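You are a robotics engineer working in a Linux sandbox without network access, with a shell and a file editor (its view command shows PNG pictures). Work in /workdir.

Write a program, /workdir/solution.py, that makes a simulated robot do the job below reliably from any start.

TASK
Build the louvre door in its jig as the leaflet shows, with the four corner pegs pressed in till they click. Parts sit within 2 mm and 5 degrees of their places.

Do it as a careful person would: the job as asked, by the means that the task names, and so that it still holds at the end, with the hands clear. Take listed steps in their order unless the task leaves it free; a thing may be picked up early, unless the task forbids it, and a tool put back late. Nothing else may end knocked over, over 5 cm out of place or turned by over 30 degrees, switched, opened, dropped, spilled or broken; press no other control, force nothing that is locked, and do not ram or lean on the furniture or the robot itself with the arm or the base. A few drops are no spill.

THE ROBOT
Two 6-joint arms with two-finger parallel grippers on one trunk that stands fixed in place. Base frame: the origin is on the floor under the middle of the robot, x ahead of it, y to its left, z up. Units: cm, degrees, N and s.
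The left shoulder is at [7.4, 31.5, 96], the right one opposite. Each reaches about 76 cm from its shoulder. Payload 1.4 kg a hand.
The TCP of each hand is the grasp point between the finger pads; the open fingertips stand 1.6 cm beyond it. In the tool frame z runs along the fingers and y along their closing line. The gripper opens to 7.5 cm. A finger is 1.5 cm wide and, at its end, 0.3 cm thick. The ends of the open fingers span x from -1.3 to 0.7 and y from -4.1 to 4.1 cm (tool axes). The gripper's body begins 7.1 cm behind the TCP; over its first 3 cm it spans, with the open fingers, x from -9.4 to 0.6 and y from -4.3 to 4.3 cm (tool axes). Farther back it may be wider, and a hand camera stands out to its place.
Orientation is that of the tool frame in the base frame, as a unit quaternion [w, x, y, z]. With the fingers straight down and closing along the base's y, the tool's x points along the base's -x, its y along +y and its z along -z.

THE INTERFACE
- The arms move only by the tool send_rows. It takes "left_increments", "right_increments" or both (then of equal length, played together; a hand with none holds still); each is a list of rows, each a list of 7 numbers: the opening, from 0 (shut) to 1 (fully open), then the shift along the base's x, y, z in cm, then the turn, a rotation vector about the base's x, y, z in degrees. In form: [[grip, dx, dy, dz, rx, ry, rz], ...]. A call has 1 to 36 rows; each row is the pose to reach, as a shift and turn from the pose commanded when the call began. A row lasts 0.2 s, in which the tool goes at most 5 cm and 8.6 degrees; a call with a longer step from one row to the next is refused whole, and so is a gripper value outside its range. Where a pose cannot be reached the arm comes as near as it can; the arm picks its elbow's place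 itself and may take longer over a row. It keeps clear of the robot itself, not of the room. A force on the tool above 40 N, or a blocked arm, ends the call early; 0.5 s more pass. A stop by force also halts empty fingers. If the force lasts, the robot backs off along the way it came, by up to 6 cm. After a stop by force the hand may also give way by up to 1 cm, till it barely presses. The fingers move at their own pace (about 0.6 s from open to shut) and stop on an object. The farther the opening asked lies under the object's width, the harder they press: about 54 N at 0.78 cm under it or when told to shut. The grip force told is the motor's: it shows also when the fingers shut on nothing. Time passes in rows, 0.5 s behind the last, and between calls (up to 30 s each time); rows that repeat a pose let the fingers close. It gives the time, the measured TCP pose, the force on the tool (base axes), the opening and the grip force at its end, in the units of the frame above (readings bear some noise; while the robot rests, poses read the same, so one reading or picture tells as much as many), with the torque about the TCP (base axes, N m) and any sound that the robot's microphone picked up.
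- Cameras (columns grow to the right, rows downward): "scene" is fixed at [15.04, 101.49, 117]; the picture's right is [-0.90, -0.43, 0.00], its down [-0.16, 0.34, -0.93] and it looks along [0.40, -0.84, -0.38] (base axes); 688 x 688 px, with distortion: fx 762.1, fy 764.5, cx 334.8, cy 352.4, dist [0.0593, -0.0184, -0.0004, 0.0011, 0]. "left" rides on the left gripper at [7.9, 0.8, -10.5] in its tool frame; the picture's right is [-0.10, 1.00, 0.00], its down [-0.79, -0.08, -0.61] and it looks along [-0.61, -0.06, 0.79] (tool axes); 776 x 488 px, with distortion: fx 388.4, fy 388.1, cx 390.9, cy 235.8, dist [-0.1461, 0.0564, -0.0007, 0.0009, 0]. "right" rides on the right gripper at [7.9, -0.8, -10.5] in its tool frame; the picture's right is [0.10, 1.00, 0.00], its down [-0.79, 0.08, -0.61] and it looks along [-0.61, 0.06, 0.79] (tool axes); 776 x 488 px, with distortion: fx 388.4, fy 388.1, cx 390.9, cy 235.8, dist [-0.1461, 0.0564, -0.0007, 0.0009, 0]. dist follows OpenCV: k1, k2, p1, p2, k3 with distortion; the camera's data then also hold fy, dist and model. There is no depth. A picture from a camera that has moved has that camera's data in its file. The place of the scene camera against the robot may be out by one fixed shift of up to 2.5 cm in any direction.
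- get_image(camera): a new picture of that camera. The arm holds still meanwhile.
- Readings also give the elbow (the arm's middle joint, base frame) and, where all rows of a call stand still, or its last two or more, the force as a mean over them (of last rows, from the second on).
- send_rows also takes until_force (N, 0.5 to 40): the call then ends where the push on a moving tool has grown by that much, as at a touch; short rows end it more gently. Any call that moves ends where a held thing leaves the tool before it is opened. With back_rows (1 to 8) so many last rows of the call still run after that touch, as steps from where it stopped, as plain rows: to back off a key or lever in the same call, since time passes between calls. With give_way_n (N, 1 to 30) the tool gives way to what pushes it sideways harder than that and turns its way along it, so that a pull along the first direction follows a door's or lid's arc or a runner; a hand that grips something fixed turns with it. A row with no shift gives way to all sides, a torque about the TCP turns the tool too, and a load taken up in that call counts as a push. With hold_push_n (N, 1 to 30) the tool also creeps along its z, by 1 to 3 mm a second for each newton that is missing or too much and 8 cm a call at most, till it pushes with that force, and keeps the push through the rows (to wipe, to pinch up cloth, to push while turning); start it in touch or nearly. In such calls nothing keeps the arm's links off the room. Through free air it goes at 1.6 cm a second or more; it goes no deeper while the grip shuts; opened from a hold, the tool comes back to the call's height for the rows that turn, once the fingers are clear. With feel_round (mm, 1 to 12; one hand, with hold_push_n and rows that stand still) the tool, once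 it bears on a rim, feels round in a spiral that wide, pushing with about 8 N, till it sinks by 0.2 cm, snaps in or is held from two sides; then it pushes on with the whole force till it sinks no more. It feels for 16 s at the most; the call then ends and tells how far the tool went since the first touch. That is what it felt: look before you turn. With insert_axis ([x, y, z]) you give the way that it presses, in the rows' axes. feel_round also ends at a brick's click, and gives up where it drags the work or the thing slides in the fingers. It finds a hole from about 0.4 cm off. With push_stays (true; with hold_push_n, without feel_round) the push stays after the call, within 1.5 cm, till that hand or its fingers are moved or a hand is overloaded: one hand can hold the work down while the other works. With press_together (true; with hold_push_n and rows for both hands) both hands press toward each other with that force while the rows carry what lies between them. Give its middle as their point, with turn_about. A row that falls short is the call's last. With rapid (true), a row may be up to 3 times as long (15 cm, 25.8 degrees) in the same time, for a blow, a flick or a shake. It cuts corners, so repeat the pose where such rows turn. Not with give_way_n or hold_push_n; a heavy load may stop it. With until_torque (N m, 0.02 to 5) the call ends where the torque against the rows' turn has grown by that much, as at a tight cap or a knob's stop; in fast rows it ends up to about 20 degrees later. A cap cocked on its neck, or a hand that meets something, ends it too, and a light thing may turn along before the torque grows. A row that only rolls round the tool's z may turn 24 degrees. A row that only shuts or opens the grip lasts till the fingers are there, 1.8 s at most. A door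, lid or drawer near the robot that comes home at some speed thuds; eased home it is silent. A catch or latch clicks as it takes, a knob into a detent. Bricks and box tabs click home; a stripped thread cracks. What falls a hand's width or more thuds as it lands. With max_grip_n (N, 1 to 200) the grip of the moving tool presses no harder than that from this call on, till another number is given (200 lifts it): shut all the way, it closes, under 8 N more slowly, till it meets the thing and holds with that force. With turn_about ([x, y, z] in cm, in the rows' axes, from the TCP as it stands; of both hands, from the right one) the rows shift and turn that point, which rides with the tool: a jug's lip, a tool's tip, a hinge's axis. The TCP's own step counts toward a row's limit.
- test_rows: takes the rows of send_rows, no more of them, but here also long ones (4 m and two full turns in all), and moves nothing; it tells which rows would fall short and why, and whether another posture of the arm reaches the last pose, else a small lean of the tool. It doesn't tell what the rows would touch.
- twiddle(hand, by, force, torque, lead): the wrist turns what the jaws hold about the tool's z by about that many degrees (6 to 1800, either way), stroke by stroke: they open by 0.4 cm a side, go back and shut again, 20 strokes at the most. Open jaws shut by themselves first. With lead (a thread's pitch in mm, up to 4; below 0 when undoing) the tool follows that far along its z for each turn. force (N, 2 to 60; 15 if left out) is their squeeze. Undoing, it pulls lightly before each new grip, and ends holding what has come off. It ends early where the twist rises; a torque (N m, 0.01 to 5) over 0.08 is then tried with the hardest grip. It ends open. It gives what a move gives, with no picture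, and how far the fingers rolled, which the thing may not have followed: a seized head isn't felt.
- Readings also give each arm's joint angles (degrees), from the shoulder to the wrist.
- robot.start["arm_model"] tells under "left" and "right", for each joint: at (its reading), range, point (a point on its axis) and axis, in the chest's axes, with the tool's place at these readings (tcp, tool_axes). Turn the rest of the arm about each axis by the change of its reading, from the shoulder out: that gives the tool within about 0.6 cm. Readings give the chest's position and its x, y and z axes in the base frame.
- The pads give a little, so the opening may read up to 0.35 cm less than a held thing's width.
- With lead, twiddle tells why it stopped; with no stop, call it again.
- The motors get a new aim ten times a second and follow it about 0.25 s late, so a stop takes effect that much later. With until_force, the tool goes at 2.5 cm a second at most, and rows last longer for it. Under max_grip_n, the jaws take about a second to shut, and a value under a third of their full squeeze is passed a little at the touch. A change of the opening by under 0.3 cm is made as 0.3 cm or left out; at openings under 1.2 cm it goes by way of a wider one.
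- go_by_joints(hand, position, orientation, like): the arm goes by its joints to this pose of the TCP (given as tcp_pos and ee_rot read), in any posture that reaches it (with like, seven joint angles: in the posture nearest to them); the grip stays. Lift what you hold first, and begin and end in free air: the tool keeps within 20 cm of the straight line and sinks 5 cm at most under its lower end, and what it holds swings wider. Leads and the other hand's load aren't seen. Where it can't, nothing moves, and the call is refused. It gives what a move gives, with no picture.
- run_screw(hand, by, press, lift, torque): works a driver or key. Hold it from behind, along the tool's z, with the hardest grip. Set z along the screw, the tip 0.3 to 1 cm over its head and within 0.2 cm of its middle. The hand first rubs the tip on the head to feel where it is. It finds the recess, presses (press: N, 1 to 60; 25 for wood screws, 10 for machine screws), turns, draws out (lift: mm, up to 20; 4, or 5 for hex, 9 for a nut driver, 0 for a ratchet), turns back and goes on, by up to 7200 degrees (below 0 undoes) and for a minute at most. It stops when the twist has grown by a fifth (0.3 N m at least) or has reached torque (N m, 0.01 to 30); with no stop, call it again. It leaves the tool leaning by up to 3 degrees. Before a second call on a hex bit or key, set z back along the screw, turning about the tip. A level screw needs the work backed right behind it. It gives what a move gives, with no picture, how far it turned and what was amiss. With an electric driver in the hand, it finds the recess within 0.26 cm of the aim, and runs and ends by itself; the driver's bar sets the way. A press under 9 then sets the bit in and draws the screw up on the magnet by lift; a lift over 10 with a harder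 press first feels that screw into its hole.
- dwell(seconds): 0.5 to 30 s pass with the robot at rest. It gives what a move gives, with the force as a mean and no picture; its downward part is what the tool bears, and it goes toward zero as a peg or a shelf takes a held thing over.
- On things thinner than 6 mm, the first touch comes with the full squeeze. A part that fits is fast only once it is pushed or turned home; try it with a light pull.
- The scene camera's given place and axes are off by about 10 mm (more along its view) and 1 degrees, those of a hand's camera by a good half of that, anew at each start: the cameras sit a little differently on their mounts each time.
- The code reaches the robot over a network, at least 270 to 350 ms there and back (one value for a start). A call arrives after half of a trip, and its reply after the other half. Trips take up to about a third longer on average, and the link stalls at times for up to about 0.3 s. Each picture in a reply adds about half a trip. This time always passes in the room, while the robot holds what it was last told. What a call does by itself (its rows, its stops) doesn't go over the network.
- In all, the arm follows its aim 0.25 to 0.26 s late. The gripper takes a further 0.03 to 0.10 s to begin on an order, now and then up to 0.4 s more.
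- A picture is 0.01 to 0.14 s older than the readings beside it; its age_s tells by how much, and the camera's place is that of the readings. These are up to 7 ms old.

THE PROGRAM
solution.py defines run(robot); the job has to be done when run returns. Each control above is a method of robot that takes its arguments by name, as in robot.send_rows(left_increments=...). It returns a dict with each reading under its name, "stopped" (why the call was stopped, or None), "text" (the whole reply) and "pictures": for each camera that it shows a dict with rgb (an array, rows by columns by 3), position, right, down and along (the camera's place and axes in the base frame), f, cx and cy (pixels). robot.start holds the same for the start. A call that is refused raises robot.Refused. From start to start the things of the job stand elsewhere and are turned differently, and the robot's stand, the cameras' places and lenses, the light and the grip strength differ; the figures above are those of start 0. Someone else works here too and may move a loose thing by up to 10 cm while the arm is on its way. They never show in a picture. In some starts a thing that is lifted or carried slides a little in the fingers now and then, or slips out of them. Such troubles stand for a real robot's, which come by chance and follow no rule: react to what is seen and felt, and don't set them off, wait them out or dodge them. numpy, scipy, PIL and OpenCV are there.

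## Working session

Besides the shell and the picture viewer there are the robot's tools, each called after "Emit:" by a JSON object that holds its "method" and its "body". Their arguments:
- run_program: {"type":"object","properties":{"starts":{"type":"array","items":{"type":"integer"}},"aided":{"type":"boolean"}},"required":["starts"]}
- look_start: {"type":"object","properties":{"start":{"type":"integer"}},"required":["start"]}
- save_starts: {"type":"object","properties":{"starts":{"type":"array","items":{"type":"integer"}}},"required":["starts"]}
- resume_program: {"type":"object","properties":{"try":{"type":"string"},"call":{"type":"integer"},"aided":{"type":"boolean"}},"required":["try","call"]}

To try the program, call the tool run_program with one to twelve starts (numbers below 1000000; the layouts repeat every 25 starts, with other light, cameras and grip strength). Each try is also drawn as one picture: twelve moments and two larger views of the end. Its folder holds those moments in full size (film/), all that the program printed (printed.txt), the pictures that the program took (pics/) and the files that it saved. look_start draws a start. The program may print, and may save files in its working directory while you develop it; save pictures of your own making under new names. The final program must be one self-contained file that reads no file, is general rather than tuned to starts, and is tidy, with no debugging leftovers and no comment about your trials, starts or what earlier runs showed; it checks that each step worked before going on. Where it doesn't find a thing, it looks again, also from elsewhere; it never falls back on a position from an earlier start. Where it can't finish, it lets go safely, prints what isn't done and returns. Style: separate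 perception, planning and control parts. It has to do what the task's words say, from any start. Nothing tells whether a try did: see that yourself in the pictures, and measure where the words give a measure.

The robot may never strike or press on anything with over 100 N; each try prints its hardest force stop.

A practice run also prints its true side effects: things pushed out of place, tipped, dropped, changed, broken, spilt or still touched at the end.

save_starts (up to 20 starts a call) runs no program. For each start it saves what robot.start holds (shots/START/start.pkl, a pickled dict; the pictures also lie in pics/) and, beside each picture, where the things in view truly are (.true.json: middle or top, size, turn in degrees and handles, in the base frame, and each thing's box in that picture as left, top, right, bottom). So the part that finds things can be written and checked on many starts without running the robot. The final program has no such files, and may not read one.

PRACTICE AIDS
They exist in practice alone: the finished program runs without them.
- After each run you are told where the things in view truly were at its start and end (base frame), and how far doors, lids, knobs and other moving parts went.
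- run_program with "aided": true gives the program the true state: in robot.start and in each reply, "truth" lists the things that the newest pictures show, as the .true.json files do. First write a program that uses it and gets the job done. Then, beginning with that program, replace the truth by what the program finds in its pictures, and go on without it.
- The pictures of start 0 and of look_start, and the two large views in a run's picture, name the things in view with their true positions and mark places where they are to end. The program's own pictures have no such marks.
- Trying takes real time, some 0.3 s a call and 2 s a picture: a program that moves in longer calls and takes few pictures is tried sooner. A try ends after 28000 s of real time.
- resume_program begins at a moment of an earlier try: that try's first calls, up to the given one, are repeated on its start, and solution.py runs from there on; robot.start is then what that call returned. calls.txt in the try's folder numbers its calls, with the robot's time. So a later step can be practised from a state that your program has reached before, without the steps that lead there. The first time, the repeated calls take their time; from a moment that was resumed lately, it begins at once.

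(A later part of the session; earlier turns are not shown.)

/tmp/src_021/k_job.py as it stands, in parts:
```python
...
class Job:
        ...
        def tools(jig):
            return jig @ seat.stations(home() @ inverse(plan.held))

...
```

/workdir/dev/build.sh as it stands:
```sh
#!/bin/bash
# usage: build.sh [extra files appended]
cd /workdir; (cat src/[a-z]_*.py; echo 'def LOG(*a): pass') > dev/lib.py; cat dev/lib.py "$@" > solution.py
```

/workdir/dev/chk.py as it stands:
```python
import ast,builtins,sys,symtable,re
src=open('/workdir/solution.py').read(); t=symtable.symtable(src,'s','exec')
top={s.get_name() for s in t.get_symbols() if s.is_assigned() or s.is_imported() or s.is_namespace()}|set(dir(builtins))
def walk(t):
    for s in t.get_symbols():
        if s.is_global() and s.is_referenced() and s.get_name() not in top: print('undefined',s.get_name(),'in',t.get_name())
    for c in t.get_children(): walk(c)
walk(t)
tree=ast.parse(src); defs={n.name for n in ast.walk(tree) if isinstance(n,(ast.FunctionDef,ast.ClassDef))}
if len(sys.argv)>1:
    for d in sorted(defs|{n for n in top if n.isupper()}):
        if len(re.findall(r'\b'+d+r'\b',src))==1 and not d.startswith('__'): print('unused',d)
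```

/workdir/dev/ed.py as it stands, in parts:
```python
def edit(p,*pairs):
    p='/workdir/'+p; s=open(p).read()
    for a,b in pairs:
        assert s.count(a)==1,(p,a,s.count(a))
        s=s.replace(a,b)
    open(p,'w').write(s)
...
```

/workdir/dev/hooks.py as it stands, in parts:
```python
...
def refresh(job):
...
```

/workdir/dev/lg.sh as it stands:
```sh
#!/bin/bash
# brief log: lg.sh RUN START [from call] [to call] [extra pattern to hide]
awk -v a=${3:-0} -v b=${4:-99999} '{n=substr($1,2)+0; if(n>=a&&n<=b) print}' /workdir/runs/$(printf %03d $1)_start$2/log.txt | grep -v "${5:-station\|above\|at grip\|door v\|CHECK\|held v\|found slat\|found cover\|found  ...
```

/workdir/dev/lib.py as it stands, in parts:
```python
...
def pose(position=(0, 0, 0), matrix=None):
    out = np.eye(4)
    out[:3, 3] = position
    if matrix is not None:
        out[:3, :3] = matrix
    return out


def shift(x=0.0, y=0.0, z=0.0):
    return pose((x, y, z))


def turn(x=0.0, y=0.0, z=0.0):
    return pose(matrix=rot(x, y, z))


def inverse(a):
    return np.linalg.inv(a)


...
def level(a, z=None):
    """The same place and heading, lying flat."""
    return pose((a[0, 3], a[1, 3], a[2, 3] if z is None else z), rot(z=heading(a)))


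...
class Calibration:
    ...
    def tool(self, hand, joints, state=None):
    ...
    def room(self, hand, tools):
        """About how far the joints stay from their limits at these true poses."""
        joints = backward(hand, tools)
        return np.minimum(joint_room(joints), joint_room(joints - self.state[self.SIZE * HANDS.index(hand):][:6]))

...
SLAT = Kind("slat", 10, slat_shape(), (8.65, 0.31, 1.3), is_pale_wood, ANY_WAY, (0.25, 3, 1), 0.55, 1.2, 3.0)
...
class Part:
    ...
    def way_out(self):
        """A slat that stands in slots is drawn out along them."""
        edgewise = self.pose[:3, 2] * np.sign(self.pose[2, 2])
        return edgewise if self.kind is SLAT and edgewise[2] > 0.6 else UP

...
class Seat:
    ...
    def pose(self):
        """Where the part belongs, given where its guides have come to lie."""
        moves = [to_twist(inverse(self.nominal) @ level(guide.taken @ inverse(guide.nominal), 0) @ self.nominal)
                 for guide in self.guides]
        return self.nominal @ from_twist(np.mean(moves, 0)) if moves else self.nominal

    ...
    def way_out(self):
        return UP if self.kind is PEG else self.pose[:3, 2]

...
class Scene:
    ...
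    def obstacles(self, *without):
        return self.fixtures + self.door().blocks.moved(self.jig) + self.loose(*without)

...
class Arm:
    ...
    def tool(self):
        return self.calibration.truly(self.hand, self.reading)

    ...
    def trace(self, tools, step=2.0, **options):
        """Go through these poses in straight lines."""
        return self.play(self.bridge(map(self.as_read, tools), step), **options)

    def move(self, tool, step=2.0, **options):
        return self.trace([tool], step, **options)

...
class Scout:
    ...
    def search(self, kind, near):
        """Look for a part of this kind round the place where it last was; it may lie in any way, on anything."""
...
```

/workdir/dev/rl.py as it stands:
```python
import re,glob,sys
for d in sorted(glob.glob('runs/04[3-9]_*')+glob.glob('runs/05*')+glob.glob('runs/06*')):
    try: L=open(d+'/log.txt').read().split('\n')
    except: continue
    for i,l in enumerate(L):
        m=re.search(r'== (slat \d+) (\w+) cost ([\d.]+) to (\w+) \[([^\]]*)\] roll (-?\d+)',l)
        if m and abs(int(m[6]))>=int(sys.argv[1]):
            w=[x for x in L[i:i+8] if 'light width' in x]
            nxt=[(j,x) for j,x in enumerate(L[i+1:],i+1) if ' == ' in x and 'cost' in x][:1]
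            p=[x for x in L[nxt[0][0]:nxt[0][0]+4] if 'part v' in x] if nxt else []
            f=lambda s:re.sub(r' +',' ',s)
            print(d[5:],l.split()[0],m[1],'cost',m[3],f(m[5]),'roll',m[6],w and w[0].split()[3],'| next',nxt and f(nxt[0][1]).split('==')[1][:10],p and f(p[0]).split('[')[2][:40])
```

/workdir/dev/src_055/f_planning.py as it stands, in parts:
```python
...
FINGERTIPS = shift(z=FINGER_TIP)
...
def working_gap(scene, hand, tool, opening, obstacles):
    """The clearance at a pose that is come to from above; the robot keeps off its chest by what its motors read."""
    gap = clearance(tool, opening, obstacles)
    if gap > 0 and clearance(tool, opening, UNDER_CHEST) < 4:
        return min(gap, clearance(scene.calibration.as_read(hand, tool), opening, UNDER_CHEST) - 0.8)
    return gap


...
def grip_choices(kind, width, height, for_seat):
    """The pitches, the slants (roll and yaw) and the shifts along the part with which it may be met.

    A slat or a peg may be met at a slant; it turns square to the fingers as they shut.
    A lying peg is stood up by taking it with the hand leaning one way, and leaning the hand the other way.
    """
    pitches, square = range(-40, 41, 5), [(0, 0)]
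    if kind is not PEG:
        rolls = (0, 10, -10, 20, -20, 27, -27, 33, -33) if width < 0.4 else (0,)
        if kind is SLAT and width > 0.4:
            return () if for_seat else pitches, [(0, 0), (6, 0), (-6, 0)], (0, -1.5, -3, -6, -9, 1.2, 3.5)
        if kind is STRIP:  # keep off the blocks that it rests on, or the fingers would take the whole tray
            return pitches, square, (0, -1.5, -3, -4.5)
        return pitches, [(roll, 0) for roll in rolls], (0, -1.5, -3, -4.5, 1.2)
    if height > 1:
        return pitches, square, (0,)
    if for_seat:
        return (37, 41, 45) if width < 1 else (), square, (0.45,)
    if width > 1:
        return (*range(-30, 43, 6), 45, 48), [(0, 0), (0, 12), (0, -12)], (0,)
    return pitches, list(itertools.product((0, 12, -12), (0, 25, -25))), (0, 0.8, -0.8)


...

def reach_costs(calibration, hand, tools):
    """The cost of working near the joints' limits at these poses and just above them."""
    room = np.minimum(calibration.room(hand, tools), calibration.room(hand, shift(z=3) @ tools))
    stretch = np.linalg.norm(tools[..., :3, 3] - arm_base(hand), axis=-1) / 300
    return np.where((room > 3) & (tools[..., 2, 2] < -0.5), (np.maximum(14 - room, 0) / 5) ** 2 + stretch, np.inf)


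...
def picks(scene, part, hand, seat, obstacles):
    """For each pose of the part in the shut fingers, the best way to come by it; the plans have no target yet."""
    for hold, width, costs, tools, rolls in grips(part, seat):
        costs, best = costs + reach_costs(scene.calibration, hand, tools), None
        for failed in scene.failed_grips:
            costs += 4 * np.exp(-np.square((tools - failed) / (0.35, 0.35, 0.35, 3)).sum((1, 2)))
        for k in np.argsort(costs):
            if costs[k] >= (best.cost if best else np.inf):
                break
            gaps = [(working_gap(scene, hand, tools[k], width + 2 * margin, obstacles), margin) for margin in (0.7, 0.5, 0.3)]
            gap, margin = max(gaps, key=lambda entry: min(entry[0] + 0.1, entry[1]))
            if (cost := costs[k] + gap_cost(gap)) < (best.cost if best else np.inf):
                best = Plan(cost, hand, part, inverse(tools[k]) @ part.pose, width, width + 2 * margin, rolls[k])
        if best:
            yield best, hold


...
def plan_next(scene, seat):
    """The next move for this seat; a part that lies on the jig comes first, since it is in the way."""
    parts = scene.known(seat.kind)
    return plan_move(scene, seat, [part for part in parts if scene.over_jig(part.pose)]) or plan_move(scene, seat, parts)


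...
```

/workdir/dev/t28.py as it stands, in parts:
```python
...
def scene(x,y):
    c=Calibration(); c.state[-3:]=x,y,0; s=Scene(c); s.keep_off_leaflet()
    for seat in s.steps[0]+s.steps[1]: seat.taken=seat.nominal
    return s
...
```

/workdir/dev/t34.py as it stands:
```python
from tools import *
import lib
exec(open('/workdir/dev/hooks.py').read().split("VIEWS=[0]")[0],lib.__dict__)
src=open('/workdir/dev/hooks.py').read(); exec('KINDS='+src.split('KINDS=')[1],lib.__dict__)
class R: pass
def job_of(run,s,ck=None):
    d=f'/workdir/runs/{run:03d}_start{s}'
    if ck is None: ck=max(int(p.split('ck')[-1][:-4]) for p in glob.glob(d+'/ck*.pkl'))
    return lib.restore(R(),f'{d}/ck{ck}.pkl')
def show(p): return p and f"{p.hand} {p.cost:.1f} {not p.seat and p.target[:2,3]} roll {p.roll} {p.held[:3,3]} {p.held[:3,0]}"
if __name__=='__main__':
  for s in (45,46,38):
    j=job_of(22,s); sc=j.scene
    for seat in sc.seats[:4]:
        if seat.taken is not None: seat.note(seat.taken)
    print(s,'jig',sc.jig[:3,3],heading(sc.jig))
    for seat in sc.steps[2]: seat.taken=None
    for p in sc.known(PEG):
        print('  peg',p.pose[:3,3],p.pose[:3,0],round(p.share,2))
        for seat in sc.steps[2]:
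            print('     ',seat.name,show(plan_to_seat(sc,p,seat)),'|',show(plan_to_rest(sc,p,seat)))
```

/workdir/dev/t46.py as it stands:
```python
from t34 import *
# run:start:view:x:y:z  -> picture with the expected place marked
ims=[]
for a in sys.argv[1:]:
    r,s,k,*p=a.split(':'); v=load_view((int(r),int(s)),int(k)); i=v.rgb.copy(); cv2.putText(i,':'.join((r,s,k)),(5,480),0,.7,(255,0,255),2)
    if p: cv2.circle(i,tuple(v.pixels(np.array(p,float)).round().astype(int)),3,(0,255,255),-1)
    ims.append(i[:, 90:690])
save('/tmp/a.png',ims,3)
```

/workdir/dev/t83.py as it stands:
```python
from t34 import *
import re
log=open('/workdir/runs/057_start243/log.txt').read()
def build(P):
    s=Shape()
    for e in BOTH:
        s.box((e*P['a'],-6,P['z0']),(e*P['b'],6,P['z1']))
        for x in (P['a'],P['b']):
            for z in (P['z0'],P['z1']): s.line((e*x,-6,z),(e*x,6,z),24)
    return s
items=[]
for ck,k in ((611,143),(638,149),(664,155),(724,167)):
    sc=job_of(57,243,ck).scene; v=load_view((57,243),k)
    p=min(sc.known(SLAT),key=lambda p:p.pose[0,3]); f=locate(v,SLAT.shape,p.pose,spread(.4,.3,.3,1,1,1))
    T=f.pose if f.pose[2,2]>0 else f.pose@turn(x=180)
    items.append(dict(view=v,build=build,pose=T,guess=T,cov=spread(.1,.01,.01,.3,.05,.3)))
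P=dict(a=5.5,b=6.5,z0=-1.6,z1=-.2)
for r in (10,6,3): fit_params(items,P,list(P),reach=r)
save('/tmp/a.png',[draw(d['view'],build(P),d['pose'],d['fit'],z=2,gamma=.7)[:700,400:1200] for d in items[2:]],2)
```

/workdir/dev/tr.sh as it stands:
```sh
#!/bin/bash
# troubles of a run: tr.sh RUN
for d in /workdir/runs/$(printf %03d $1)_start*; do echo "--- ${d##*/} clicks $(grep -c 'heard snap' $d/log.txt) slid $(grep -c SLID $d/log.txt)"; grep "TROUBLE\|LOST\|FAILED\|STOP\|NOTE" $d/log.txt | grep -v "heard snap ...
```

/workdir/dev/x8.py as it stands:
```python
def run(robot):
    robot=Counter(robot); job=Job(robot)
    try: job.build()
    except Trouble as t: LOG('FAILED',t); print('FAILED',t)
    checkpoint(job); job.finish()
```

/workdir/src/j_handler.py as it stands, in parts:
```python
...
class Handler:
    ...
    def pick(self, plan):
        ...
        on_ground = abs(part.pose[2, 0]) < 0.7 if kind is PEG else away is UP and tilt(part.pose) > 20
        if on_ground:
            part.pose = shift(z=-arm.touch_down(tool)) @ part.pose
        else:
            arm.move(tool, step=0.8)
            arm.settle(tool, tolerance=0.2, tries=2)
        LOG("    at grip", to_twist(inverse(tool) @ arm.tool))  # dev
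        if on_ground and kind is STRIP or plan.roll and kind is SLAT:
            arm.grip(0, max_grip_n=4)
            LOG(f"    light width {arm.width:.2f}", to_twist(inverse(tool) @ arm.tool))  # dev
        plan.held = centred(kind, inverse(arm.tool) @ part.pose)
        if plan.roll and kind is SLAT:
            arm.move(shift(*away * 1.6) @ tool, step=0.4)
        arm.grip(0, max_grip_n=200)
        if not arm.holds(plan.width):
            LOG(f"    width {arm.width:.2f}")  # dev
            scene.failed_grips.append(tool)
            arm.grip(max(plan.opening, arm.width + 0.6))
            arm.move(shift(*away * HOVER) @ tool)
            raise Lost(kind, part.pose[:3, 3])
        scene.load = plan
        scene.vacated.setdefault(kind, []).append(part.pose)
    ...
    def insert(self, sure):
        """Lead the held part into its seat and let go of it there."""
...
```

View /tmp/a.png

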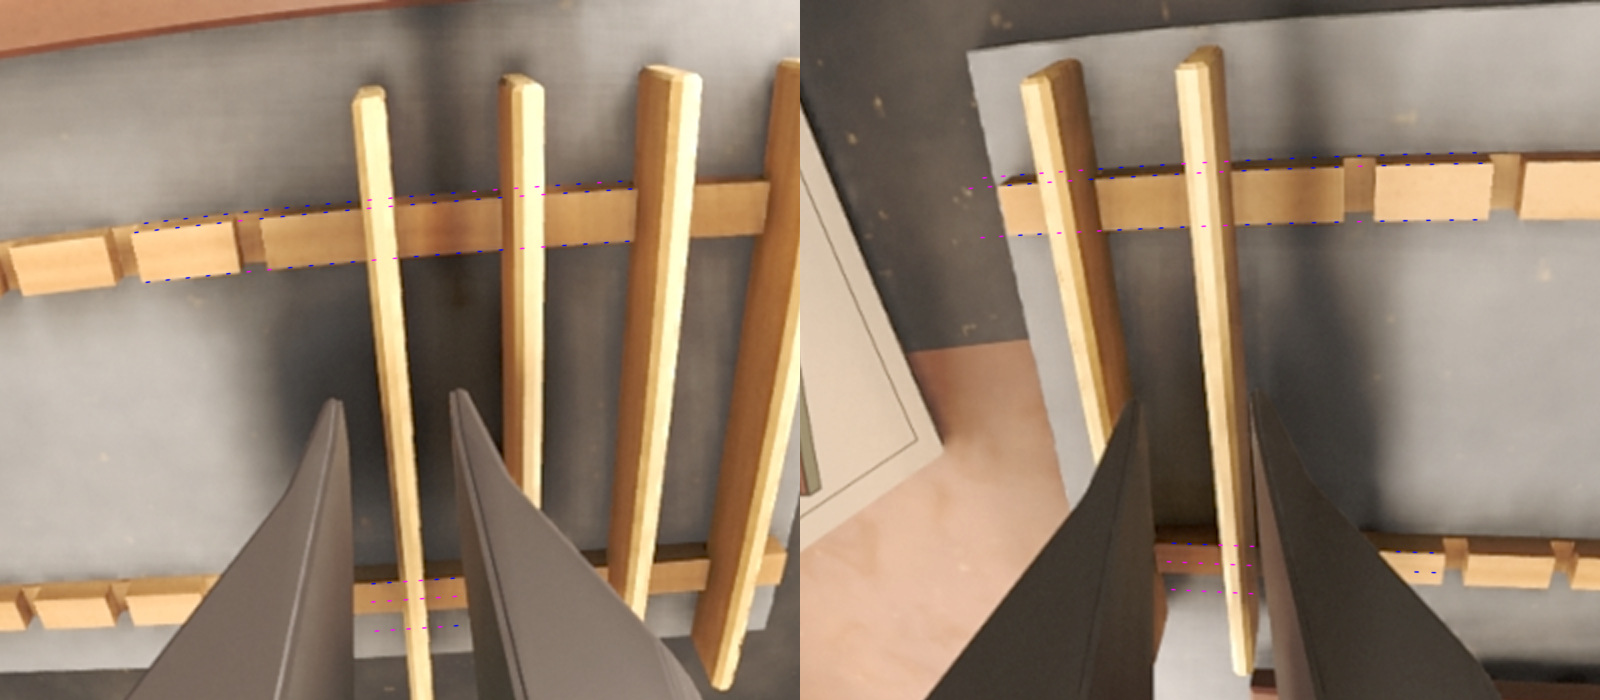

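```bash
cd /workdir/dev; sed -i 's/^P=dict.*/for z1,z0 in ((-.3,-1.7),(-.7,-2.0),(-.5,-2.0)):\n  P=dict(a=4.9,b=6.1,z0=z0,z1=z1)/; s/^for r in (10,6,3)/  for r in (6,4,2)/' t83.py; python t83.py
```

```text
{'a': 4.882, 'b': 6.098, 'z0': -1.507, 'z1': -0.629} share 0.72
{'a': 4.882, 'b': 6.1, 'z0': -1.512, 'z1': -0.628} share 0.72
{'a': 4.883, 'b': 6.101, 'z0': -1.509, 'z1': -0.627} share 0.72
{'a': 4.882, 'b': 6.098, 'z0': -1.507, 'z1': -0.629} share 0.72
{'a': 4.882, 'b': 6.1, 'z0': -1.512, 'z1': -0.628} share 0.72
{'a': 4.883, 'b': 6.101, 'z0': -1.509, 'z1': -0.627} share 0.72
{'a': 4.882, 'b': 6.098, 'z0': -1.507, 'z1': -0.629} share 0.72
{'a': 4.882, 'b': 6.1, 'z0': -1.512, 'z1': -0.628} share 0.72
{'a': 4.883, 'b': 6.101, 'z0': -1.509, 'z1': -0.627} share 0.72
```

```bash
cd /workdir; python - <<'E'
import sys; sys.path.insert(0,'dev')
from ed import edit
edit('src/f_planning.py',('''def reach_costs(calibration, hand, tools):''','''def loosening(part, tool, roll):
    """The moves that free a slat from its slots while fingers that meet it with this roll hold it lightly.

    Twisted by more than its play, it would take the rack along: it is levered out about its other end, which holds the rack down.
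    """
    if part.way_out[2] < 0.95 or abs(roll) < 12:
        return np.array([shift(*1.6 * part.way_out)])
    end = -np.sign((inverse(level(part.pose)) @ tool @ FINGERTIPS)[0, 3])
    corner = level(part.pose) @ shift(8.5 * end, 0, -1.3)
    return np.array([corner @ shift(z=-sink) @ turn(y=end * angle) for angle, sink in ((5, 0.2), (14, 0.25))]) @ inverse(corner)


def reach_costs(calibration, hand, tools):'''),
('(0, 10, -10, 20, -20, 27, -27, 33, -33)','(0, 10, -10, 16, -16, 20, -20, 27, -27, 33, -33)'),
('''                break
            gaps = [(working_gap''','''                break
            if part.kind is SLAT and scene.calibration.room(hand, loosening(part, tools[k], rolls[k])[-1] @ tools[k]) < 1:
                continue
            gaps = [(working_gap'''))
edit('src/j_handler.py',('''            arm.move(shift(*away * 1.6) @ tool, step=0.4)
''','''            arm.trace(loosening(part, tool, plan.roll) @ tool, step=0.5)
'''),('max_grip_n=4','max_grip_n=3'))
E
dev/build.sh; cd dev; cat > t84.py <<'E'
from t34 import *
import time
for r,s,ck in ((57,243,756),(57,250,984),(51,163,729),(51,163,758),(51,175,961),(49,224,816),(49,233,733),(47,199,892),(44,158,812)):
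    try: j=job_of(r,s,ck)
    except Exception as e: print(r,s,ck,e); continue
    lib.refresh(j); sc=j.scene; seat=[x for x in sc.seats if not x.done][0]; t=time.time()
    p=plan_next(sc,seat); tool=p.part.pose@inverse(p.held); path=loosening(p.part,tool,p.roll)@tool
    print(r,s,seat.name,p.hand,round(p.cost,1),p.part.pose[:3,3],p.roll,p.held[:3,3],p.held[:3,0],sc.calibration.room(p.hand,np.array([tool,*path])),path[-1][:3,3]-tool[:3,3],round(working_gap(sc,p.hand,path[-1],1,sc.obstacles(p.part)),2),round(time.time()-t,1))
E
python t84.py
```

```text
57 243 slat 9 left 5.4 [63.83 24.08 76.48] 20 [-3.   -0.24  1.46] [ 1.   -0.    0.09] [15.9  15.3  13.54] [-0.1  -1.06  2.41] 4.68 0.5
57 250 slat 9 left 6.2 [64.25 44.9  76.58] 20 [-2.99 -0.24  1.26] [ 0.98 -0.    0.17] [11.   12.11 13.44] [ 0.05 -1.06  2.38] 4.77 0.4
51 163 slat 8 left 5.1 [63.89 32.1  76.55] 16 [-3.   -0.19  1.67] [ 1. -0. -0.] [11.61 11.41 10.19] [ 0.   -1.06  2.44] 2.43 0.9
51 163 slat 9 left 7.2 [67.   32.17 76.57] 27 [-3.   -0.32  1.42] [ 1.   -0.    0.09] [15.47 15.27 14.43] [-0.   -1.05  2.41] 4.7 0.4
51 175 slat 9 left 6.0 [64.28 44.8  76.56] 20 [-2.99 -0.24  1.26] [ 0.98 -0.    0.17] [11.66 12.7  13.96] [ 0.05 -1.07  2.38] 4.75 0.4
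49 224 slat 9 left 5.3 [18.38 30.17 76.5 ] 20 [-3.   -0.24  1.66] [-1. -0.  0.] [27.88 28.66 31.34] [0.   1.04 2.45] 0.81 3.6
49 233 slat 8 left 5.9 [19.12 39.6  76.44] 20 [-2.93 -0.24  2.28] [-0.98  0.    0.17] [31.63 33.35 37.82] [-0.13  1.06  2.52] 0.56 4.5
47 199 slat 9 left 5.5 [18.45 30.02 76.47] -20 [-2.98  0.24  1.97] [ 1.   -0.   -0.09] [27.47 28.09 30.19] [-0.   -1.07  2.47] 1.09 3.4
44 158 slat 8 left 5.8 [19.04 39.38 76.52] 20 [-2.93 -0.24  2.28] [-0.98 -0.    0.17] [31.31 33.   37.42] [-0.13  1.06  2.51] 0.59 3.8
```

```bash
cd /workdir; dev/build.sh dev/hooks.py dev/x8.py; python dev/chk.py
```

```text
(no output)
```

Emit:
{"method": "run_program", "body": {"starts": [275,238,268,258,249,263]}}

```text
start 275: the program ran to its end; ended at 869 s after 332 calls; force stops 0; side effects: none; picture: runs/058_start275/film.png
truly, at the start (base frame, cm): louvre jig middle [48.6, 13.2, 75.8], turned 93.0 degrees; left slotted stile middle [52.5, -5.5, 76.3], turned -90.0 degrees; lapped rail middle [52.5, -18.5, 76.3], turned 0.0 degrees; cover strip middle [50.2, 60.4, 76.0], turned -88.0 degrees; right slotted stile middle [52.5, -11.9, 76.3], turned -90.0 degrees; lapped rail middle [52.5, -24.9, 76.3], turned 0.0 degrees; cover strip middle [50.4, 54.6, 76.0], turned -88.0 degrees; louvre slat middle [36.8, 42.2, 76.4], turned -88.0 degrees; louvre slat middle [39.9, 42.3, 76.4], turned -88.0 degrees; louvre slat middle [43.0, 42.5, 76.4], turned -88.0 degrees; louvre slat middle [46.1, 42.6, 76.4], turned -88.0 degrees; louvre slat middle [49.2, 42.7, 76.4], turned -88.0 degrees; louvre slat middle [52.3, 42.8, 76.4], turned -88.0 degrees; louvre slat middle [55.4, 42.9, 76.4], turned -88.0 degrees; louvre slat middle [58.5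, 43.0, 76.4], turned -88.0 degrees; louvre slat middle [61.6, 43.1, 76.4], turned -88.0 degrees
truly, at the end (base frame, cm): louvre jig middle [39.4, 12.7, 75.7], turned -96.0 degrees; left slotted stile middle [50.2, -7.5, 76.3], turned -89.0 degrees; lapped rail middle [52.5, -18.5, 76.3], turned 0.0 degrees; cover strip middle [50.2, 60.4, 76.0], turned -88.0 degrees; right slotted stile middle [52.5, -11.9, 76.3], turned -90.0 degrees; lapped rail middle [52.5, -24.9, 76.3], turned 0.0 degrees; cover strip middle [50.4, 54.6, 76.0], turned -88.0 degrees; louvre slat middle [36.8, 42.2, 76.4], turned -88.0 degrees; louvre slat middle [39.9, 42.3, 76.4], turned -88.0 degrees; louvre slat middle [43.0, 42.5, 76.4], turned -88.0 degrees; louvre slat middle [46.1, 42.6, 76.4], turned -88.0 degrees; louvre slat middle [49.2, 42.7, 76.4], turned -88.0 degrees; louvre slat middle [52.3, 42.8, 76.4], turned -88.0 degrees; louvre slat middle [55.4, 42.9, 76.4], turned -88.0 degrees; louvre slat middle [58.5, 43.0, 76.4], turned -88.0 degrees; louvre slat middle [61.6, 43.1, 76.4], turned -88.0 degrees
FAILED there is no left stile in reach

start 238: the program ran to its end; ended at 1752 s after 942 calls; force stops 0; side effects: none; picture: runs/058_start238/film.png
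truly, at the start (base frame, cm): louvre jig middle [52.5, 4.0, 75.8], turned -90.0 degrees; left slotted stile middle [52.5, -15.5, 76.3], turned -90.0 degrees; lapped rail middle [52.5, -28.5, 76.3], turned 0.0 degrees; cover strip middle [53.3, 49.9, 76.0], turned -89.0 degrees; right slotted stile middle [52.5, -21.9, 76.3], turned -90.0 degrees; lapped rail middle [52.5, -34.9, 76.3], turned 0.0 degrees; cover strip middle [53.4, 44.1, 76.0], turned -89.0 degrees; louvre slat middle [39.6, 32.0, 76.4], turned -89.0 degrees; louvre slat middle [42.7, 32.0, 76.4], turned -89.0 degrees; louvre slat middle [45.8, 32.1, 76.4], turned -89.0 degrees; louvre slat middle [48.9, 32.1, 76.4], turned -89.0 degrees; louvre slat middle [52.0, 32.2, 76.4], turned -89.0 degrees; louvre slat middle [55.1, 32.2, 76.4], turned -89.0 degrees; louvre slat middle [58.2, 32.3, 76.4], turned -89.0 degrees; louvre slat middle [61.3, 32.3, 76.4], turned -89.0 degrees; louvre slat middle [64.4, 32.4, 76.4], turned -89.0 degrees
truly, at the end (base frame, cm): louvre jig middle [43.4, 2.5, 75.7], turned -95.0 degrees; left slotted stile middle [44.2, 12.2, 77.9], turned -95.0 degrees; lapped rail middle [56.0, 1.4, 78.0], turned 85.0 degrees; cover strip middle [42.5, -7.1, 79.3], turned -95.0 degrees; right slotted stile middle [42.5, -7.1, 77.9], turned -95.0 degrees; lapped rail middle [30.7, 3.6, 77.8], turned 85.0 degrees; cover strip middle [44.2, 12.2, 79.4], turned -95.0 degrees; louvre slat middle [34.4, 3.2, 78.0], turned 85.0 degrees; louvre slat middle [52.3, 1.7, 78.1], turned 85.0 degrees; louvre slat middle [50.3, 1.9, 78.1], turned 85.0 degrees; louvre slat middle [48.4, 2.1, 78.1], turned 85.0 degrees; louvre slat middle [46.4, 2.2, 78.1], turned 85.0 degrees; louvre slat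 middle [44.4, 2.4, 78.1], turned 85.0 degrees; louvre slat middle [42.4, 2.6, 78.1], turned -95.0 degrees; louvre slat middle [40.4, 2.8, 78.0], turned -95.0 degrees; louvre slat middle [38.4, 2.9, 78.0], turned -95.0 degrees

start 268: the program ran to its end; ended at 1723 s after 888 calls; force stops 0; side effects: none; picture: runs/058_start268/film.png
truly, at the start (base frame, cm): louvre jig middle [52.5, -1.0, 75.8], turned -90.0 degrees; left slotted stile middle [52.5, -21.5, 76.3], turned -89.0 degrees; lapped rail middle [52.8, -34.5, 76.3], turned 1.0 degrees; cover strip middle [52.5, 42.8, 76.0], turned -95.0 degrees; right slotted stile middle [52.6, -27.9, 76.3], turned -89.0 degrees; lapped rail middle [52.9, -40.9, 76.3], turned 1.0 degrees; cover strip middle [52.0, 37.0, 76.0], turned -95.0 degrees; louvre slat middle [37.0, 26.4, 76.4], turned -95.0 degrees; louvre slat middle [40.1, 26.1, 76.4], turned -95.0 degrees; louvre slat middle [43.2, 25.8, 76.4], turned -95.0 degrees; louvre slat middle [46.3, 25.6, 76.4], turned -95.0 degrees; louvre slat middle [49.4, 25.3, 76.4], turned -95.0 degrees; louvre slat middle [52.5, 25.0, 76.4], turned -95.0 degrees; louvre slat middle [55.5, 24.8, 76.4], turned -95.0 degrees; louvre slat middle [58.6, 24.5, 76.4], turned -95.0 degrees; louvre slat middle [61.7, 24.2, 76.4], turned -95.0 degrees
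truly, at the end (base frame, cm): louvre jig middle [43.7, -1.9, 75.7], turned -93.0 degrees; left slotted stile middle [44.3, 7.8, 77.9], turned -93.0 degrees; lapped rail middle [56.4, -2.6, 78.0], turned 87.0 degrees; cover strip middle [43.2, -11.6, 79.3], turned -93.0 degrees; right slotted stile middle [43.2, -11.6, 77.9], turned -93.0 degrees; lapped rail middle [31.0, -1.2, 77.8], turned 87.0 degrees; cover strip middle [44.3, 7.8, 79.4], turned -93.0 degrees; louvre slat middle [34.7, -1.4, 78.0], turned -93.0 degrees; louvre slat middle [52.7, -2.5, 78.1], turned -93.0 degrees; louvre slat middle [50.7, -2.4, 78.1], turned -93.0 degrees; louvre slat middle [48.7, -2.2, 78.1], turned -93.0 degrees; louvre slat middle [46.7, -2.1, 78.1], turned -93.0 degrees; louvre slat middle [44.7, -2.0, 78.1], turned -93.0 degrees; louvre slat middle [42.7, -1.8, 78.1], turned -93.0 degrees; louvre slat middle [40.7, -1.8, 78.0], turned -93.0 degrees; louvre slat middle [38.7, -1.6, 78.0], turned 87.0 degrees

start 258: the program ran to its end; ended at 1798 s after 872 calls; force stops 0; side effects: none; picture: runs/058_start258/film.png
truly, at the start (base frame, cm): louvre jig middle [32.5, 14.0, 75.8], turned -90.0 degrees; left slotted stile middle [32.2, -4.8, 76.3], turned -90.0 degrees; lapped rail middle [32.3, -17.8, 76.3], turned 0.0 degrees; cover strip middle [21.7, 61.1, 74.9], turned -81.0 degrees; right slotted stile middle [32.2, -11.2, 76.3], turned -90.0 degrees; lapped rail middle [32.3, -24.2, 76.3], turned 0.0 degrees; cover strip middle [31.1, 53.0, 76.0], turned -82.0 degrees; louvre slat middle [18.8, 39.3, 76.4], turned -82.0 degrees; louvre slat middle [21.9, 39.8, 76.4], turned -82.0 degrees; louvre slat middle [25.0, 40.2, 76.4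], turned -82.0 degrees; louvre slat middle [28.1, 40.6, 76.4], turned -82.0 degrees; louvre slat middle [31.1, 41.0, 76.4], turned -82.0 degrees; louvre slat middle [34.2, 41.4, 76.4], turned -82.0 degrees; louvre slat middle [37.3, 41.8, 76.4], turned -82.0 degrees; louvre slat middle [40.3, 42.2, 76.4], turned -82.0 degrees; louvre slat middle [43.4, 42.6, 76.4], turned -82.0 degrees
truly, at the end (base frame, cm): louvre jig middle [40.0, 14.1, 75.8], turned -94.0 degrees; left slotted stile middle [40.7, 23.8, 78.0], turned -94.0 degrees; lapped rail middle [27.3, 15.0, 78.0], turned 86.0 degrees; cover strip middle [39.4, 4.5, 79.4], turned -94.0 degrees; right slotted stile middle [39.4, 4.4, 78.0], turned -94.0 degrees; lapped rail middle [52.7, 13.3, 78.0], turned -94.0 degrees; cover strip middle [40.7, 23.8, 79.4], turned -94.0 degrees; louvre slat middle [33.0, 14.6, 78.2], turned -94.0 degrees; louvre slat middle [35.0, 14.4, 78.2], turned 86.0 degrees; louvre slat middle [31.0, 14.7, 78.2], turned 86.0 degrees; louvre slat middle [49.0, 13.5, 78.2], turned 86.0 degrees; louvre slat middle [47.0, 13.6, 78.2], turned 86.0 degrees; louvre slat middle [45.0, 13.8, 78.2], turned 86.0 degrees; louvre slat middle [43.0, 13.9, 78.2], turned 86.0 degrees; louvre slat middle [41.0, 14.0, 78.2], turned 86.0 degrees; louvre slat middle [39.0, 14.3, 78.2], turned 86.0 degrees

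start 249: the program ran to its end; ended at 1935 s after 890 calls; force stops 0; side effects: none; picture: runs/058_start249/film.png
truly, at the start (base frame, cm): louvre jig middle [32.5, 4.0, 75.8], turned -90.0 degrees; left slotted stile middle [32.5, -15.5, 76.3], turned -90.0 degrees; lapped rail middle [32.5, -28.5, 76.3], turned 0.0 degrees; cover strip middle [30.6, 48.9, 75.8], turned -74.0 degrees; right slotted stile middle [32.5, -21.9, 76.3], turned -90.0 degrees; lapped rail middle [19.9, -46.7, 76.0], turned -98.0 degrees; cover strip middle [33.1, 41.6, 76.0], turned -90.0 degrees; louvre slat middle [19.1, 29.8, 76.4], turned -90.0 degrees; louvre slat middle [22.2, 29.8, 76.4], turned -90.0 degrees; louvre slat middle [25.3, 29.7, 76.4], turned -90.0 degrees; louvre slat middle [28.4, 29.7, 76.4], turned -90.0 degrees; louvre slat middle [31.5, 29.7, 76.4], turned -90.0 degrees; louvre slat middle [34.6, 29.7, 76.4], turned -90.0 degrees; louvre slat middle [37.7, 29.7, 76.4], turned -90.0 degrees; louvre slat middle [40.8, 29.6, 76.4], turned -90.0 degrees; louvre slat middle [43.9, 29.6, 76.4], turned -90.0 degrees
truly, at the end (base frame, cm): louvre jig middle [40.7, 3.4, 75.8], turned -94.0 degrees; left slotted stile middle [41.4, 13.1, 78.0], turned -94.0 degrees; lapped rail middle [53.4, 2.6, 78.0], turned -94.0 degrees; cover strip middle [40.1, -6.2, 79.4], turned -94.0 degrees; right slotted stile middle [40.2, -6.2, 78.0], turned -94.0 degrees; lapped rail middle [28.1, 4.2, 78.0], turned 86.0 degrees; cover strip middle [41.4, 13.1, 79.4], turned -94.0 degrees; louvre slat middle [33.8, 3.8, 78.2], turned -94.0 degrees; louvre slat middle [35.8, 3.8, 78.2], turned -94.0 degrees; louvre slat middle [31.8, 4.0, 78.2],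 turned 86.0 degrees; louvre slat middle [49.7, 2.8, 78.2], turned 86.0 degrees; louvre slat middle [47.7, 3.0, 78.2], turned 86.0 degrees; louvre slat middle [45.7, 3.1, 78.2], turned 86.0 degrees; louvre slat middle [43.7, 3.2, 78.2], turned 86.0 degrees; louvre slat middle [41.7, 3.4, 78.2], turned 86.0 degrees; louvre slat middle [39.7, 3.5, 78.2], turned 86.0 degrees

start 263: the program ran to its end; ended at 1701 s after 900 calls; force stops 0; side effects: none; picture: runs/058_start263/film.png
truly, at the start (base frame, cm): louvre jig middle [52.5, 4.0, 75.8], turned -90.0 degrees; left slotted stile middle [52.5, -15.5, 76.3], turned -90.0 degrees; lapped rail middle [52.5, -28.5, 76.3], turned 0.0 degrees; cover strip middle [53.3, 49.9, 76.0], turned -89.0 degrees; right slotted stile middle [52.5, -21.9, 76.3], turned -90.0 degrees; lapped rail middle [52.5, -34.9, 76.3], turned 0.0 degrees; cover strip middle [53.4, 44.1, 76.0], turned -89.0 degrees; louvre slat middle [39.6, 32.0, 76.4], turned -89.0 degrees; louvre slat middle [42.7, 32.0, 76.4], turned -89.0 degrees; louvre slat middle [45.8, 32.1, 76.4], turned -89.0 degrees; louvre slat middle [48.9, 32.1, 76.4], turned -89.0 degrees; louvre slat middle [52.0, 32.2, 76.4], turned -89.0 degrees; louvre slat middle [55.1, 32.2, 76.4], turned -89.0 degrees; louvre slat middle [58.2, 32.3, 76.4], turned -89.0 degrees; louvre slat middle [61.3, 32.3, 76.4], turned -89.0 degrees; louvre slat middle [64.4, 32.4, 76.4], turned -89.0 degrees
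truly, at the end (base frame, cm): louvre jig middle [43.3, 2.6, 75.7], turned -95.0 degrees; left slotted stile middle [44.2, 12.3, 77.9], turned -95.0 degrees; lapped rail middle [55.9, 1.5, 78.0], turned 85.0 degrees; cover strip middle [42.4, -7.0, 79.3], turned -95.0 degrees; right slotted stile middle [42.4, -7.0, 77.9], turned -95.0 degrees; lapped rail middle [30.6, 3.8, 77.8], turned 85.0 degrees; cover strip middle [44.2, 12.3, 79.4], turned -95.0 degrees; louvre slat middle [34.3, 3.5, 78.0], turned 85.0 degrees; louvre slat middle [52.2, 1.8, 78.1], turned 85.0 degrees; louvre slat middle [50.3, 2.1, 78.1], turned 85.0 degrees; louvre slat middle [48.3, 2.2, 78.1], turned 85.0 degrees; louvre slat middle [46.3, 2.4, 78.1], turned 85.0 degrees; louvre slat middle [44.3, 2.6, 78.1], turned 85.0 degrees; louvre slat middle [42.3, 2.7, 78.1], turned -95.0 degrees; louvre slat middle [40.3, 2.9, 78.0], turned -95.0 degrees; louvre slat middle [38.3, 3.1, 78.0], turned -95.0 degrees
```

```bash
cd /workdir; dev/tr.sh 58 9; python dev/rl.py 12 | grep 058_; dev/lg.sh 58 275 0 999 "haul\|in seat\|station\|found slat\|door v\|find jig\| turn \|CHECK" | cut -c1-160 | head -70
```

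```text
--- 058_start238 clicks 4 slid 0
[502] LOST a peg was lost [ 61.84 -47.63 74.64]
--- 058_start249 clicks 4 slid 0
[202] LOST a rail was lost [ 19.64 -47.05 76.08]
[849] LOST a cover strip was lost [29.96 49.23 76.39]
--- 058_start258 clicks 4 slid 0
[778] TROUBLE the slat 9 does not go in
--- 058_start263 clicks 4 slid 1
[754] TROUBLE the slat 8 does not go in
--- 058_start268 clicks 4 slid 0
[839] TROUBLE the jig had to be found anew
--- 058_start275 clicks 0 slid 0
[71] NOTE 71 left hand out of reach, approached as far as the arm can row 2 (row 2: the arm would meet the rob
[74] NOTE 74 left hand out of reach, approached as far as the arm can row 4 (row 4: the arm would meet the rob
[225] LOST a left stile was lost [52.89 -4.57 76.32]
[251] TROUBLE there is no left stile in reach
[267] TROUBLE there is no left stile in reach
[283] TROUBLE there is no left stile in reach
[299] TROUBLE there is no left stile in reach
[315] TROUBLE there is no left stile in reach
[331] TROUBLE there is no left stile in reach
058_start238 [800] slat 8 cost 5.1 63.78 32.32 76.54 roll 16 0.59 | next  slat 9 le -0.67 0.13 -0.17 -0.05 0.83 -1.03]
058_start238 [827] slat 9 cost 7.2 66.82 32.26 76.62 roll 27 0.96 | next  slat 9 le  0.04 0.03 0.04 0.34 -0.12 0.02]
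058_start249 [792] slat 9 cost 5.5 18.45 30.11 76.44 roll -20 0.67 | next  left cove -0.19 -0.57 0.31 -0.94 0.88 1.83]
058_start258 [743] slat 9 cost 7.0 19.06 39.57 76.48 roll -20 0.75 | next  slat 9 le -0.37 0.1 0. 0.12 0.07 -0.19]
058_start263 [719] slat 8 cost 5.0 63.6 32.17 76.53 roll 16 0.66 | next  slat 8 le -0.06 -0.02 -0.01 0.27 0.06 -0.07]
058_start263 [780] slat 9 cost 7.2 66.68 32.21 76.54 roll -27 0.57 | next  slat 9 le -0.01 -0.07 0.01 -0.22 -0.04 0.01]
058_start268 [780] slat 9 cost 5.4 64.13 23.93 76.41 roll -20 0.76 | next  left cove  0.06 -0.01 0.18 -0.13 0.79 0.53]
[44] found left stile [52.89 -4.57 76.32] yaw 1 tilt 0 share 0.92
[44] found right stile [ 53.01 -10.95 76.39] yaw 1 tilt 0 share 0.95
[44] found rail [ 53.3 -24. 76.3] yaw 1 tilt 1 share 0.96
[44] found rail [ 53.18 -17.56 76.3 ] yaw 1 tilt 0 share 0.94
[44] found tray [ 53.39 -29.19 75.47] yaw 1 tilt 0 share 0.99
[53] found cover strip [49.22 61.88 76.55] yaw 3 tilt 1 share 0.82
[53] found cover strip [49.55 56.01 76.63] yaw 3 tilt 1 share 0.78
[53] jig [48.6 14.26] -175.9 miss 8.9
[71] NOTE 71 left hand out of reach, approached as far as the arm can row 2 (row 2: the arm would meet the robot's body; short by 0.4 cm and 0.0 degrees) [24.59
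[74] NOTE 74 left hand out of reach, approached as far as the arm can row 4 (row 4: the arm would meet the robot's body; short by 0.6 cm and 0.0 degrees) [18.61
[76] jig [41.08 15.59] -173.0 miss 1.8
[112] turned left 1.3 [ 0.3 1.51 0.08 -3.03 0.56 0.88] [-2.4, 0.0, -0.4]
[113] turned right 1.32 [ 0.66 1.65 -0.51 -2.82 3.03 1.72] [-5.5, -1.1, 6.3]
[121] jig [37.21 16.16] -96.8 miss 3.1
[140] jig [38.05 16.35] -94.2 miss 1.4
[176] turned left 1.3 [ 0.46 0.92 0.15 -1.74 0.45 1.1 ] [-3.6, 0.3, 3.8]
[177] turned right 1.28 [ 0.98 1.21 -0.71 -1.75 2.81 1.99] [-1.0, 1.0, 1.2]
[185] jig [38.48 17.09] -21.6 miss 8.2
[206] jig [38.32 13.68] -8.9 miss 2.6
[223] == left stile right cost 2.9 to rest [52.89 -4.57 76.32] roll 0 held [-2.45 0. 2.11] [-0.97 0. 0.26]
[225] either 30 0.38 31 0.34 gain -6 [-0.23 0.17 0.23 -0. 0.09 0.06]
[225] part v43 30 0.38 [-1.72 0.16 0.24 0.02 -0.26 -0. ]
[225] LOST a left stile was lost [52.89 -4.57 76.32]
[235] close left stile [50.7 -6.4 76.38] 0.84 277 -> [50.71 -6.48 76.39] [ 1. 0.04 -0. ] 0.94 298 [47, 48]
[235] found left stile [50.71 -6.48 76.39] yaw 2 tilt 1 share 0.94
[251] found left stile [50.65 -6.55 76.33] yaw 2 tilt 0 share 0.86
[251] TROUBLE there is no left stile in reach
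[267] found left stile [50.66 -6.57 76.34] yaw 2 tilt 0 share 0.85
[267] TROUBLE there is no left stile in reach
[283] found left stile [50.65 -6.53 76.33] yaw 2 tilt 0 share 0.85
[283] TROUBLE there is no left stile in reach
[299] found left stile [50.65 -6.54 76.35] yaw 2 tilt 0 share 0.86
[299] TROUBLE there is no left stile in reach
[315] found left stile [50.62 -6.55 76.35] yaw 2 tilt 0 share 0.86
[315] TROUBLE there is no left stile in reach
[331] found left stile [50.64 -6.51 76.34] yaw 2 tilt 0 share 0.85
[331] TROUBLE there is no left stile in reach
[331] FAILED there is no left stile in reach
```

```bash
cd /workdir; cat > dev/mv.py <<'E'
import re,glob,sys
import numpy as np
n=0
for d in sorted(glob.glob('runs/0[2-9]*')):
    try: L=open(d+'/log.txt').read().split('\n')
    except: continue
    n+=any('== left stile' in l for l in L)
    for i,l in enumerate(L):
        m=re.search(r'part v\d+ \d+ ([\d.]+) \[([^\]]*)\]',l)
        if not m: continue
        head=[x for x in L[max(0,i-4):i] if ' == ' in x]
        if not head: continue
        t=np.array(m[2].split(),float); f=lambda s:re.sub(r' +',' ',s)
        lost='LOST' in L[i+1]
        if lost or np.hypot(*t[:2])>1.8:
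            fo=[x for x in L[i+1:i+16] if 'found' in x][:1] if lost else []
            print(d[5:],f(head[-1]).split('roll')[0].replace('cost','').replace('== ',''),'->',f(fo[0]).split('found')[1][:52] if fo else ('?' if lost else t[:2]))
print(n)
E
python dev/mv.py | grep -v " peg " | cut -c1-150; cd dev; python t46.py 58:275:37 58:275:39 58:275:41 58:275:42 58:275:43 58:275:47
```

```text
034_start108 [1558] left cover strip left  2.0 to seat [31.35 53.06 76.56]  ->  cover strip [24.94 56.71 76.46] yaw 8 tilt 2 share 
036_start127 [1078] slat 9 left  0.4 to seat [48.48 49.47 76.14]  ->  slat [40.56 35.67 75.42] yaw 7 tilt 87 share 0.55
041_start135 [81] right stile left  5.3 to rest [ 34.82 -16.3 76.24]  -> [-5.44  2.38]
041_start136 [108] far rail right  3.4 to rest [ 43.52 -17.65 76.26]  -> [6.15 0.58]
041_start137 [842] left cover strip left  2.3 to seat [29.04 54.14 76.41]  -> [ 2.56 -0.58]
042_start140 [860] left cover strip left  2.2 to seat [48. 40. 76.5]  -> [7.2 0.1]
042_start158 [94] left stile left  0.3 to seat [32.01 -5.11 76.11]  -> [-2.73 -1.14]
042_start158 [765] slat 7 left  0.3 to seat [46.78 43.02 76.53]  ->  slat [47.2 42.98 76.35] yaw 98 tilt 7 share 0.79
042_start158 [818] slat 8 left  0.3 to seat [44.21 29.4 78.15]  -> [-2.03 -1.99]
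042_start158 [832] slat 8 left  1.9 to seat [39.62 26.59 78.01]  -> [ 4.57 -0.11]
042_start158 [873] slat 8 left  0.6 to seat [42.57 13.23 80.53]  -> [ 2.14 -0.11]
042_start158 [918] slat 8 left  0.6 to seat [38. 16.06 80.72]  -> [-2.08 -0.92]
042_start158 [947] slat 8 left  1.4 to seat [45.66 13.74 80.08]  -> [2.12 0.39]
042_start158 [969] slat 8 left  7.8 to seat [48.71 27.43 76.31]  ->  slat [45.83 26.66 78.47] yaw 179 tilt 7 share 0.58
042_start158 [1051] slat 8 left  4.1 to seat [46.38 13.59 80.57]  -> [-2.64 -0.61]
044_start158 [924] slat 9 left  0.3 to seat [38.54 48.22 76.35]  ->  slat [19.8 37.99 76.15] yaw 100 tilt 89 share 0.80
044_start158 [1033] slat 9 left  1.9 to seat [38.59 48.17 76.18]  -> [-2.32 -0.39]
044_start158 [1072] slat 9 left  2.2 to seat [38.64 47.99 75.95]  ->  slat [19.79 38.15 76.24] yaw 99 tilt 87 share 0.76
045_start167 [198] near rail right  1.3 to seat [ 31. -19.73 76.13]  -> [3.04 0.89]
047_start183 [1795] slat 9 left  7.5 to seat [18.94 39.56 76.5 ]  -> ?
047_start183 [2211] left cover strip left  2.3 to seat [31.31 53.19 76.52]  ->  cover strip [31.58 52.34 76.84] yaw 4 tilt 2 share 
047_start192 [947] right cover strip left  2.1 to seat [31.4 60.11 76.6 ]  ->  cover strip [32.43 58.82 76.61] yaw 168 tilt 1 shar
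047_start199 [190] right stile right  0.3 to seat [ 32.09 -22.02 76.25]  -> [-3.02  0.02]
047_start207 [126] right stile right  1.0 to seat [ 47.07 -10.67 76.17]  ->  right stile [47.48 -4.83 76.19] yaw 5 tilt 1 share 
048_start195 [154] near rail right  0.4 to seat [ 37.05 -24.38 76.19]  ->  rail [ 43.39 -16.43 76.38] yaw 2 tilt 1 share 0.95
050_start125 [175] left stile right  2.8 to rest [52.9 -4.59 76.28]  -> ?
051_start175 [332] near rail right  1.0 to seat [ 53.32 -17.7 76.23]  ->  rail [56.65 -8.82 76.5 ] yaw 1 tilt 0 share 0.98
051_start175 [989] left cover strip left  2.3 to seat [49.72 55.91 76.52]  -> [-2.53 -0.9 ]
051_start175 [1008] left cover strip left  2.4 to seat [49.34 61.77 76.51]  -> [-0.92 -2.43]
057_start243 [836] left cover strip left  0.6 to seat [51.06 37.3 76.6 ]  -> [6.97 0.22]
057_start243 [887] right cover strip left  1.7 to seat [51.52 43.07 76.7 ]  ->  cover strip [43.05 31.58 77.78] yaw 177 tilt 7 shar
058_start249 [199] near rail right  5.9 to seat [ 19.64 -47.05 76.08]  ->  rail [ 17.53 -53.83 75.69] yaw 82 tilt 5 share 0.92
058_start249 [847] right cover strip left  0.6 to seat [29.96 49.23 76.39]  ->  cover strip [29.93 48.64 76.4 ] yaw 20 tilt 6 share
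058_start263 [156] far rail right  2.7 to seat [ 51.21 -29.08 76.42]  -> [ 5.27 -0.92]
058_start275 [223] left stile right  2.9 to rest [52.89 -4.57 76.32]  ->  left stile [50.71 -6.48 76.39] yaw 2 tilt 1 share 0
66
```

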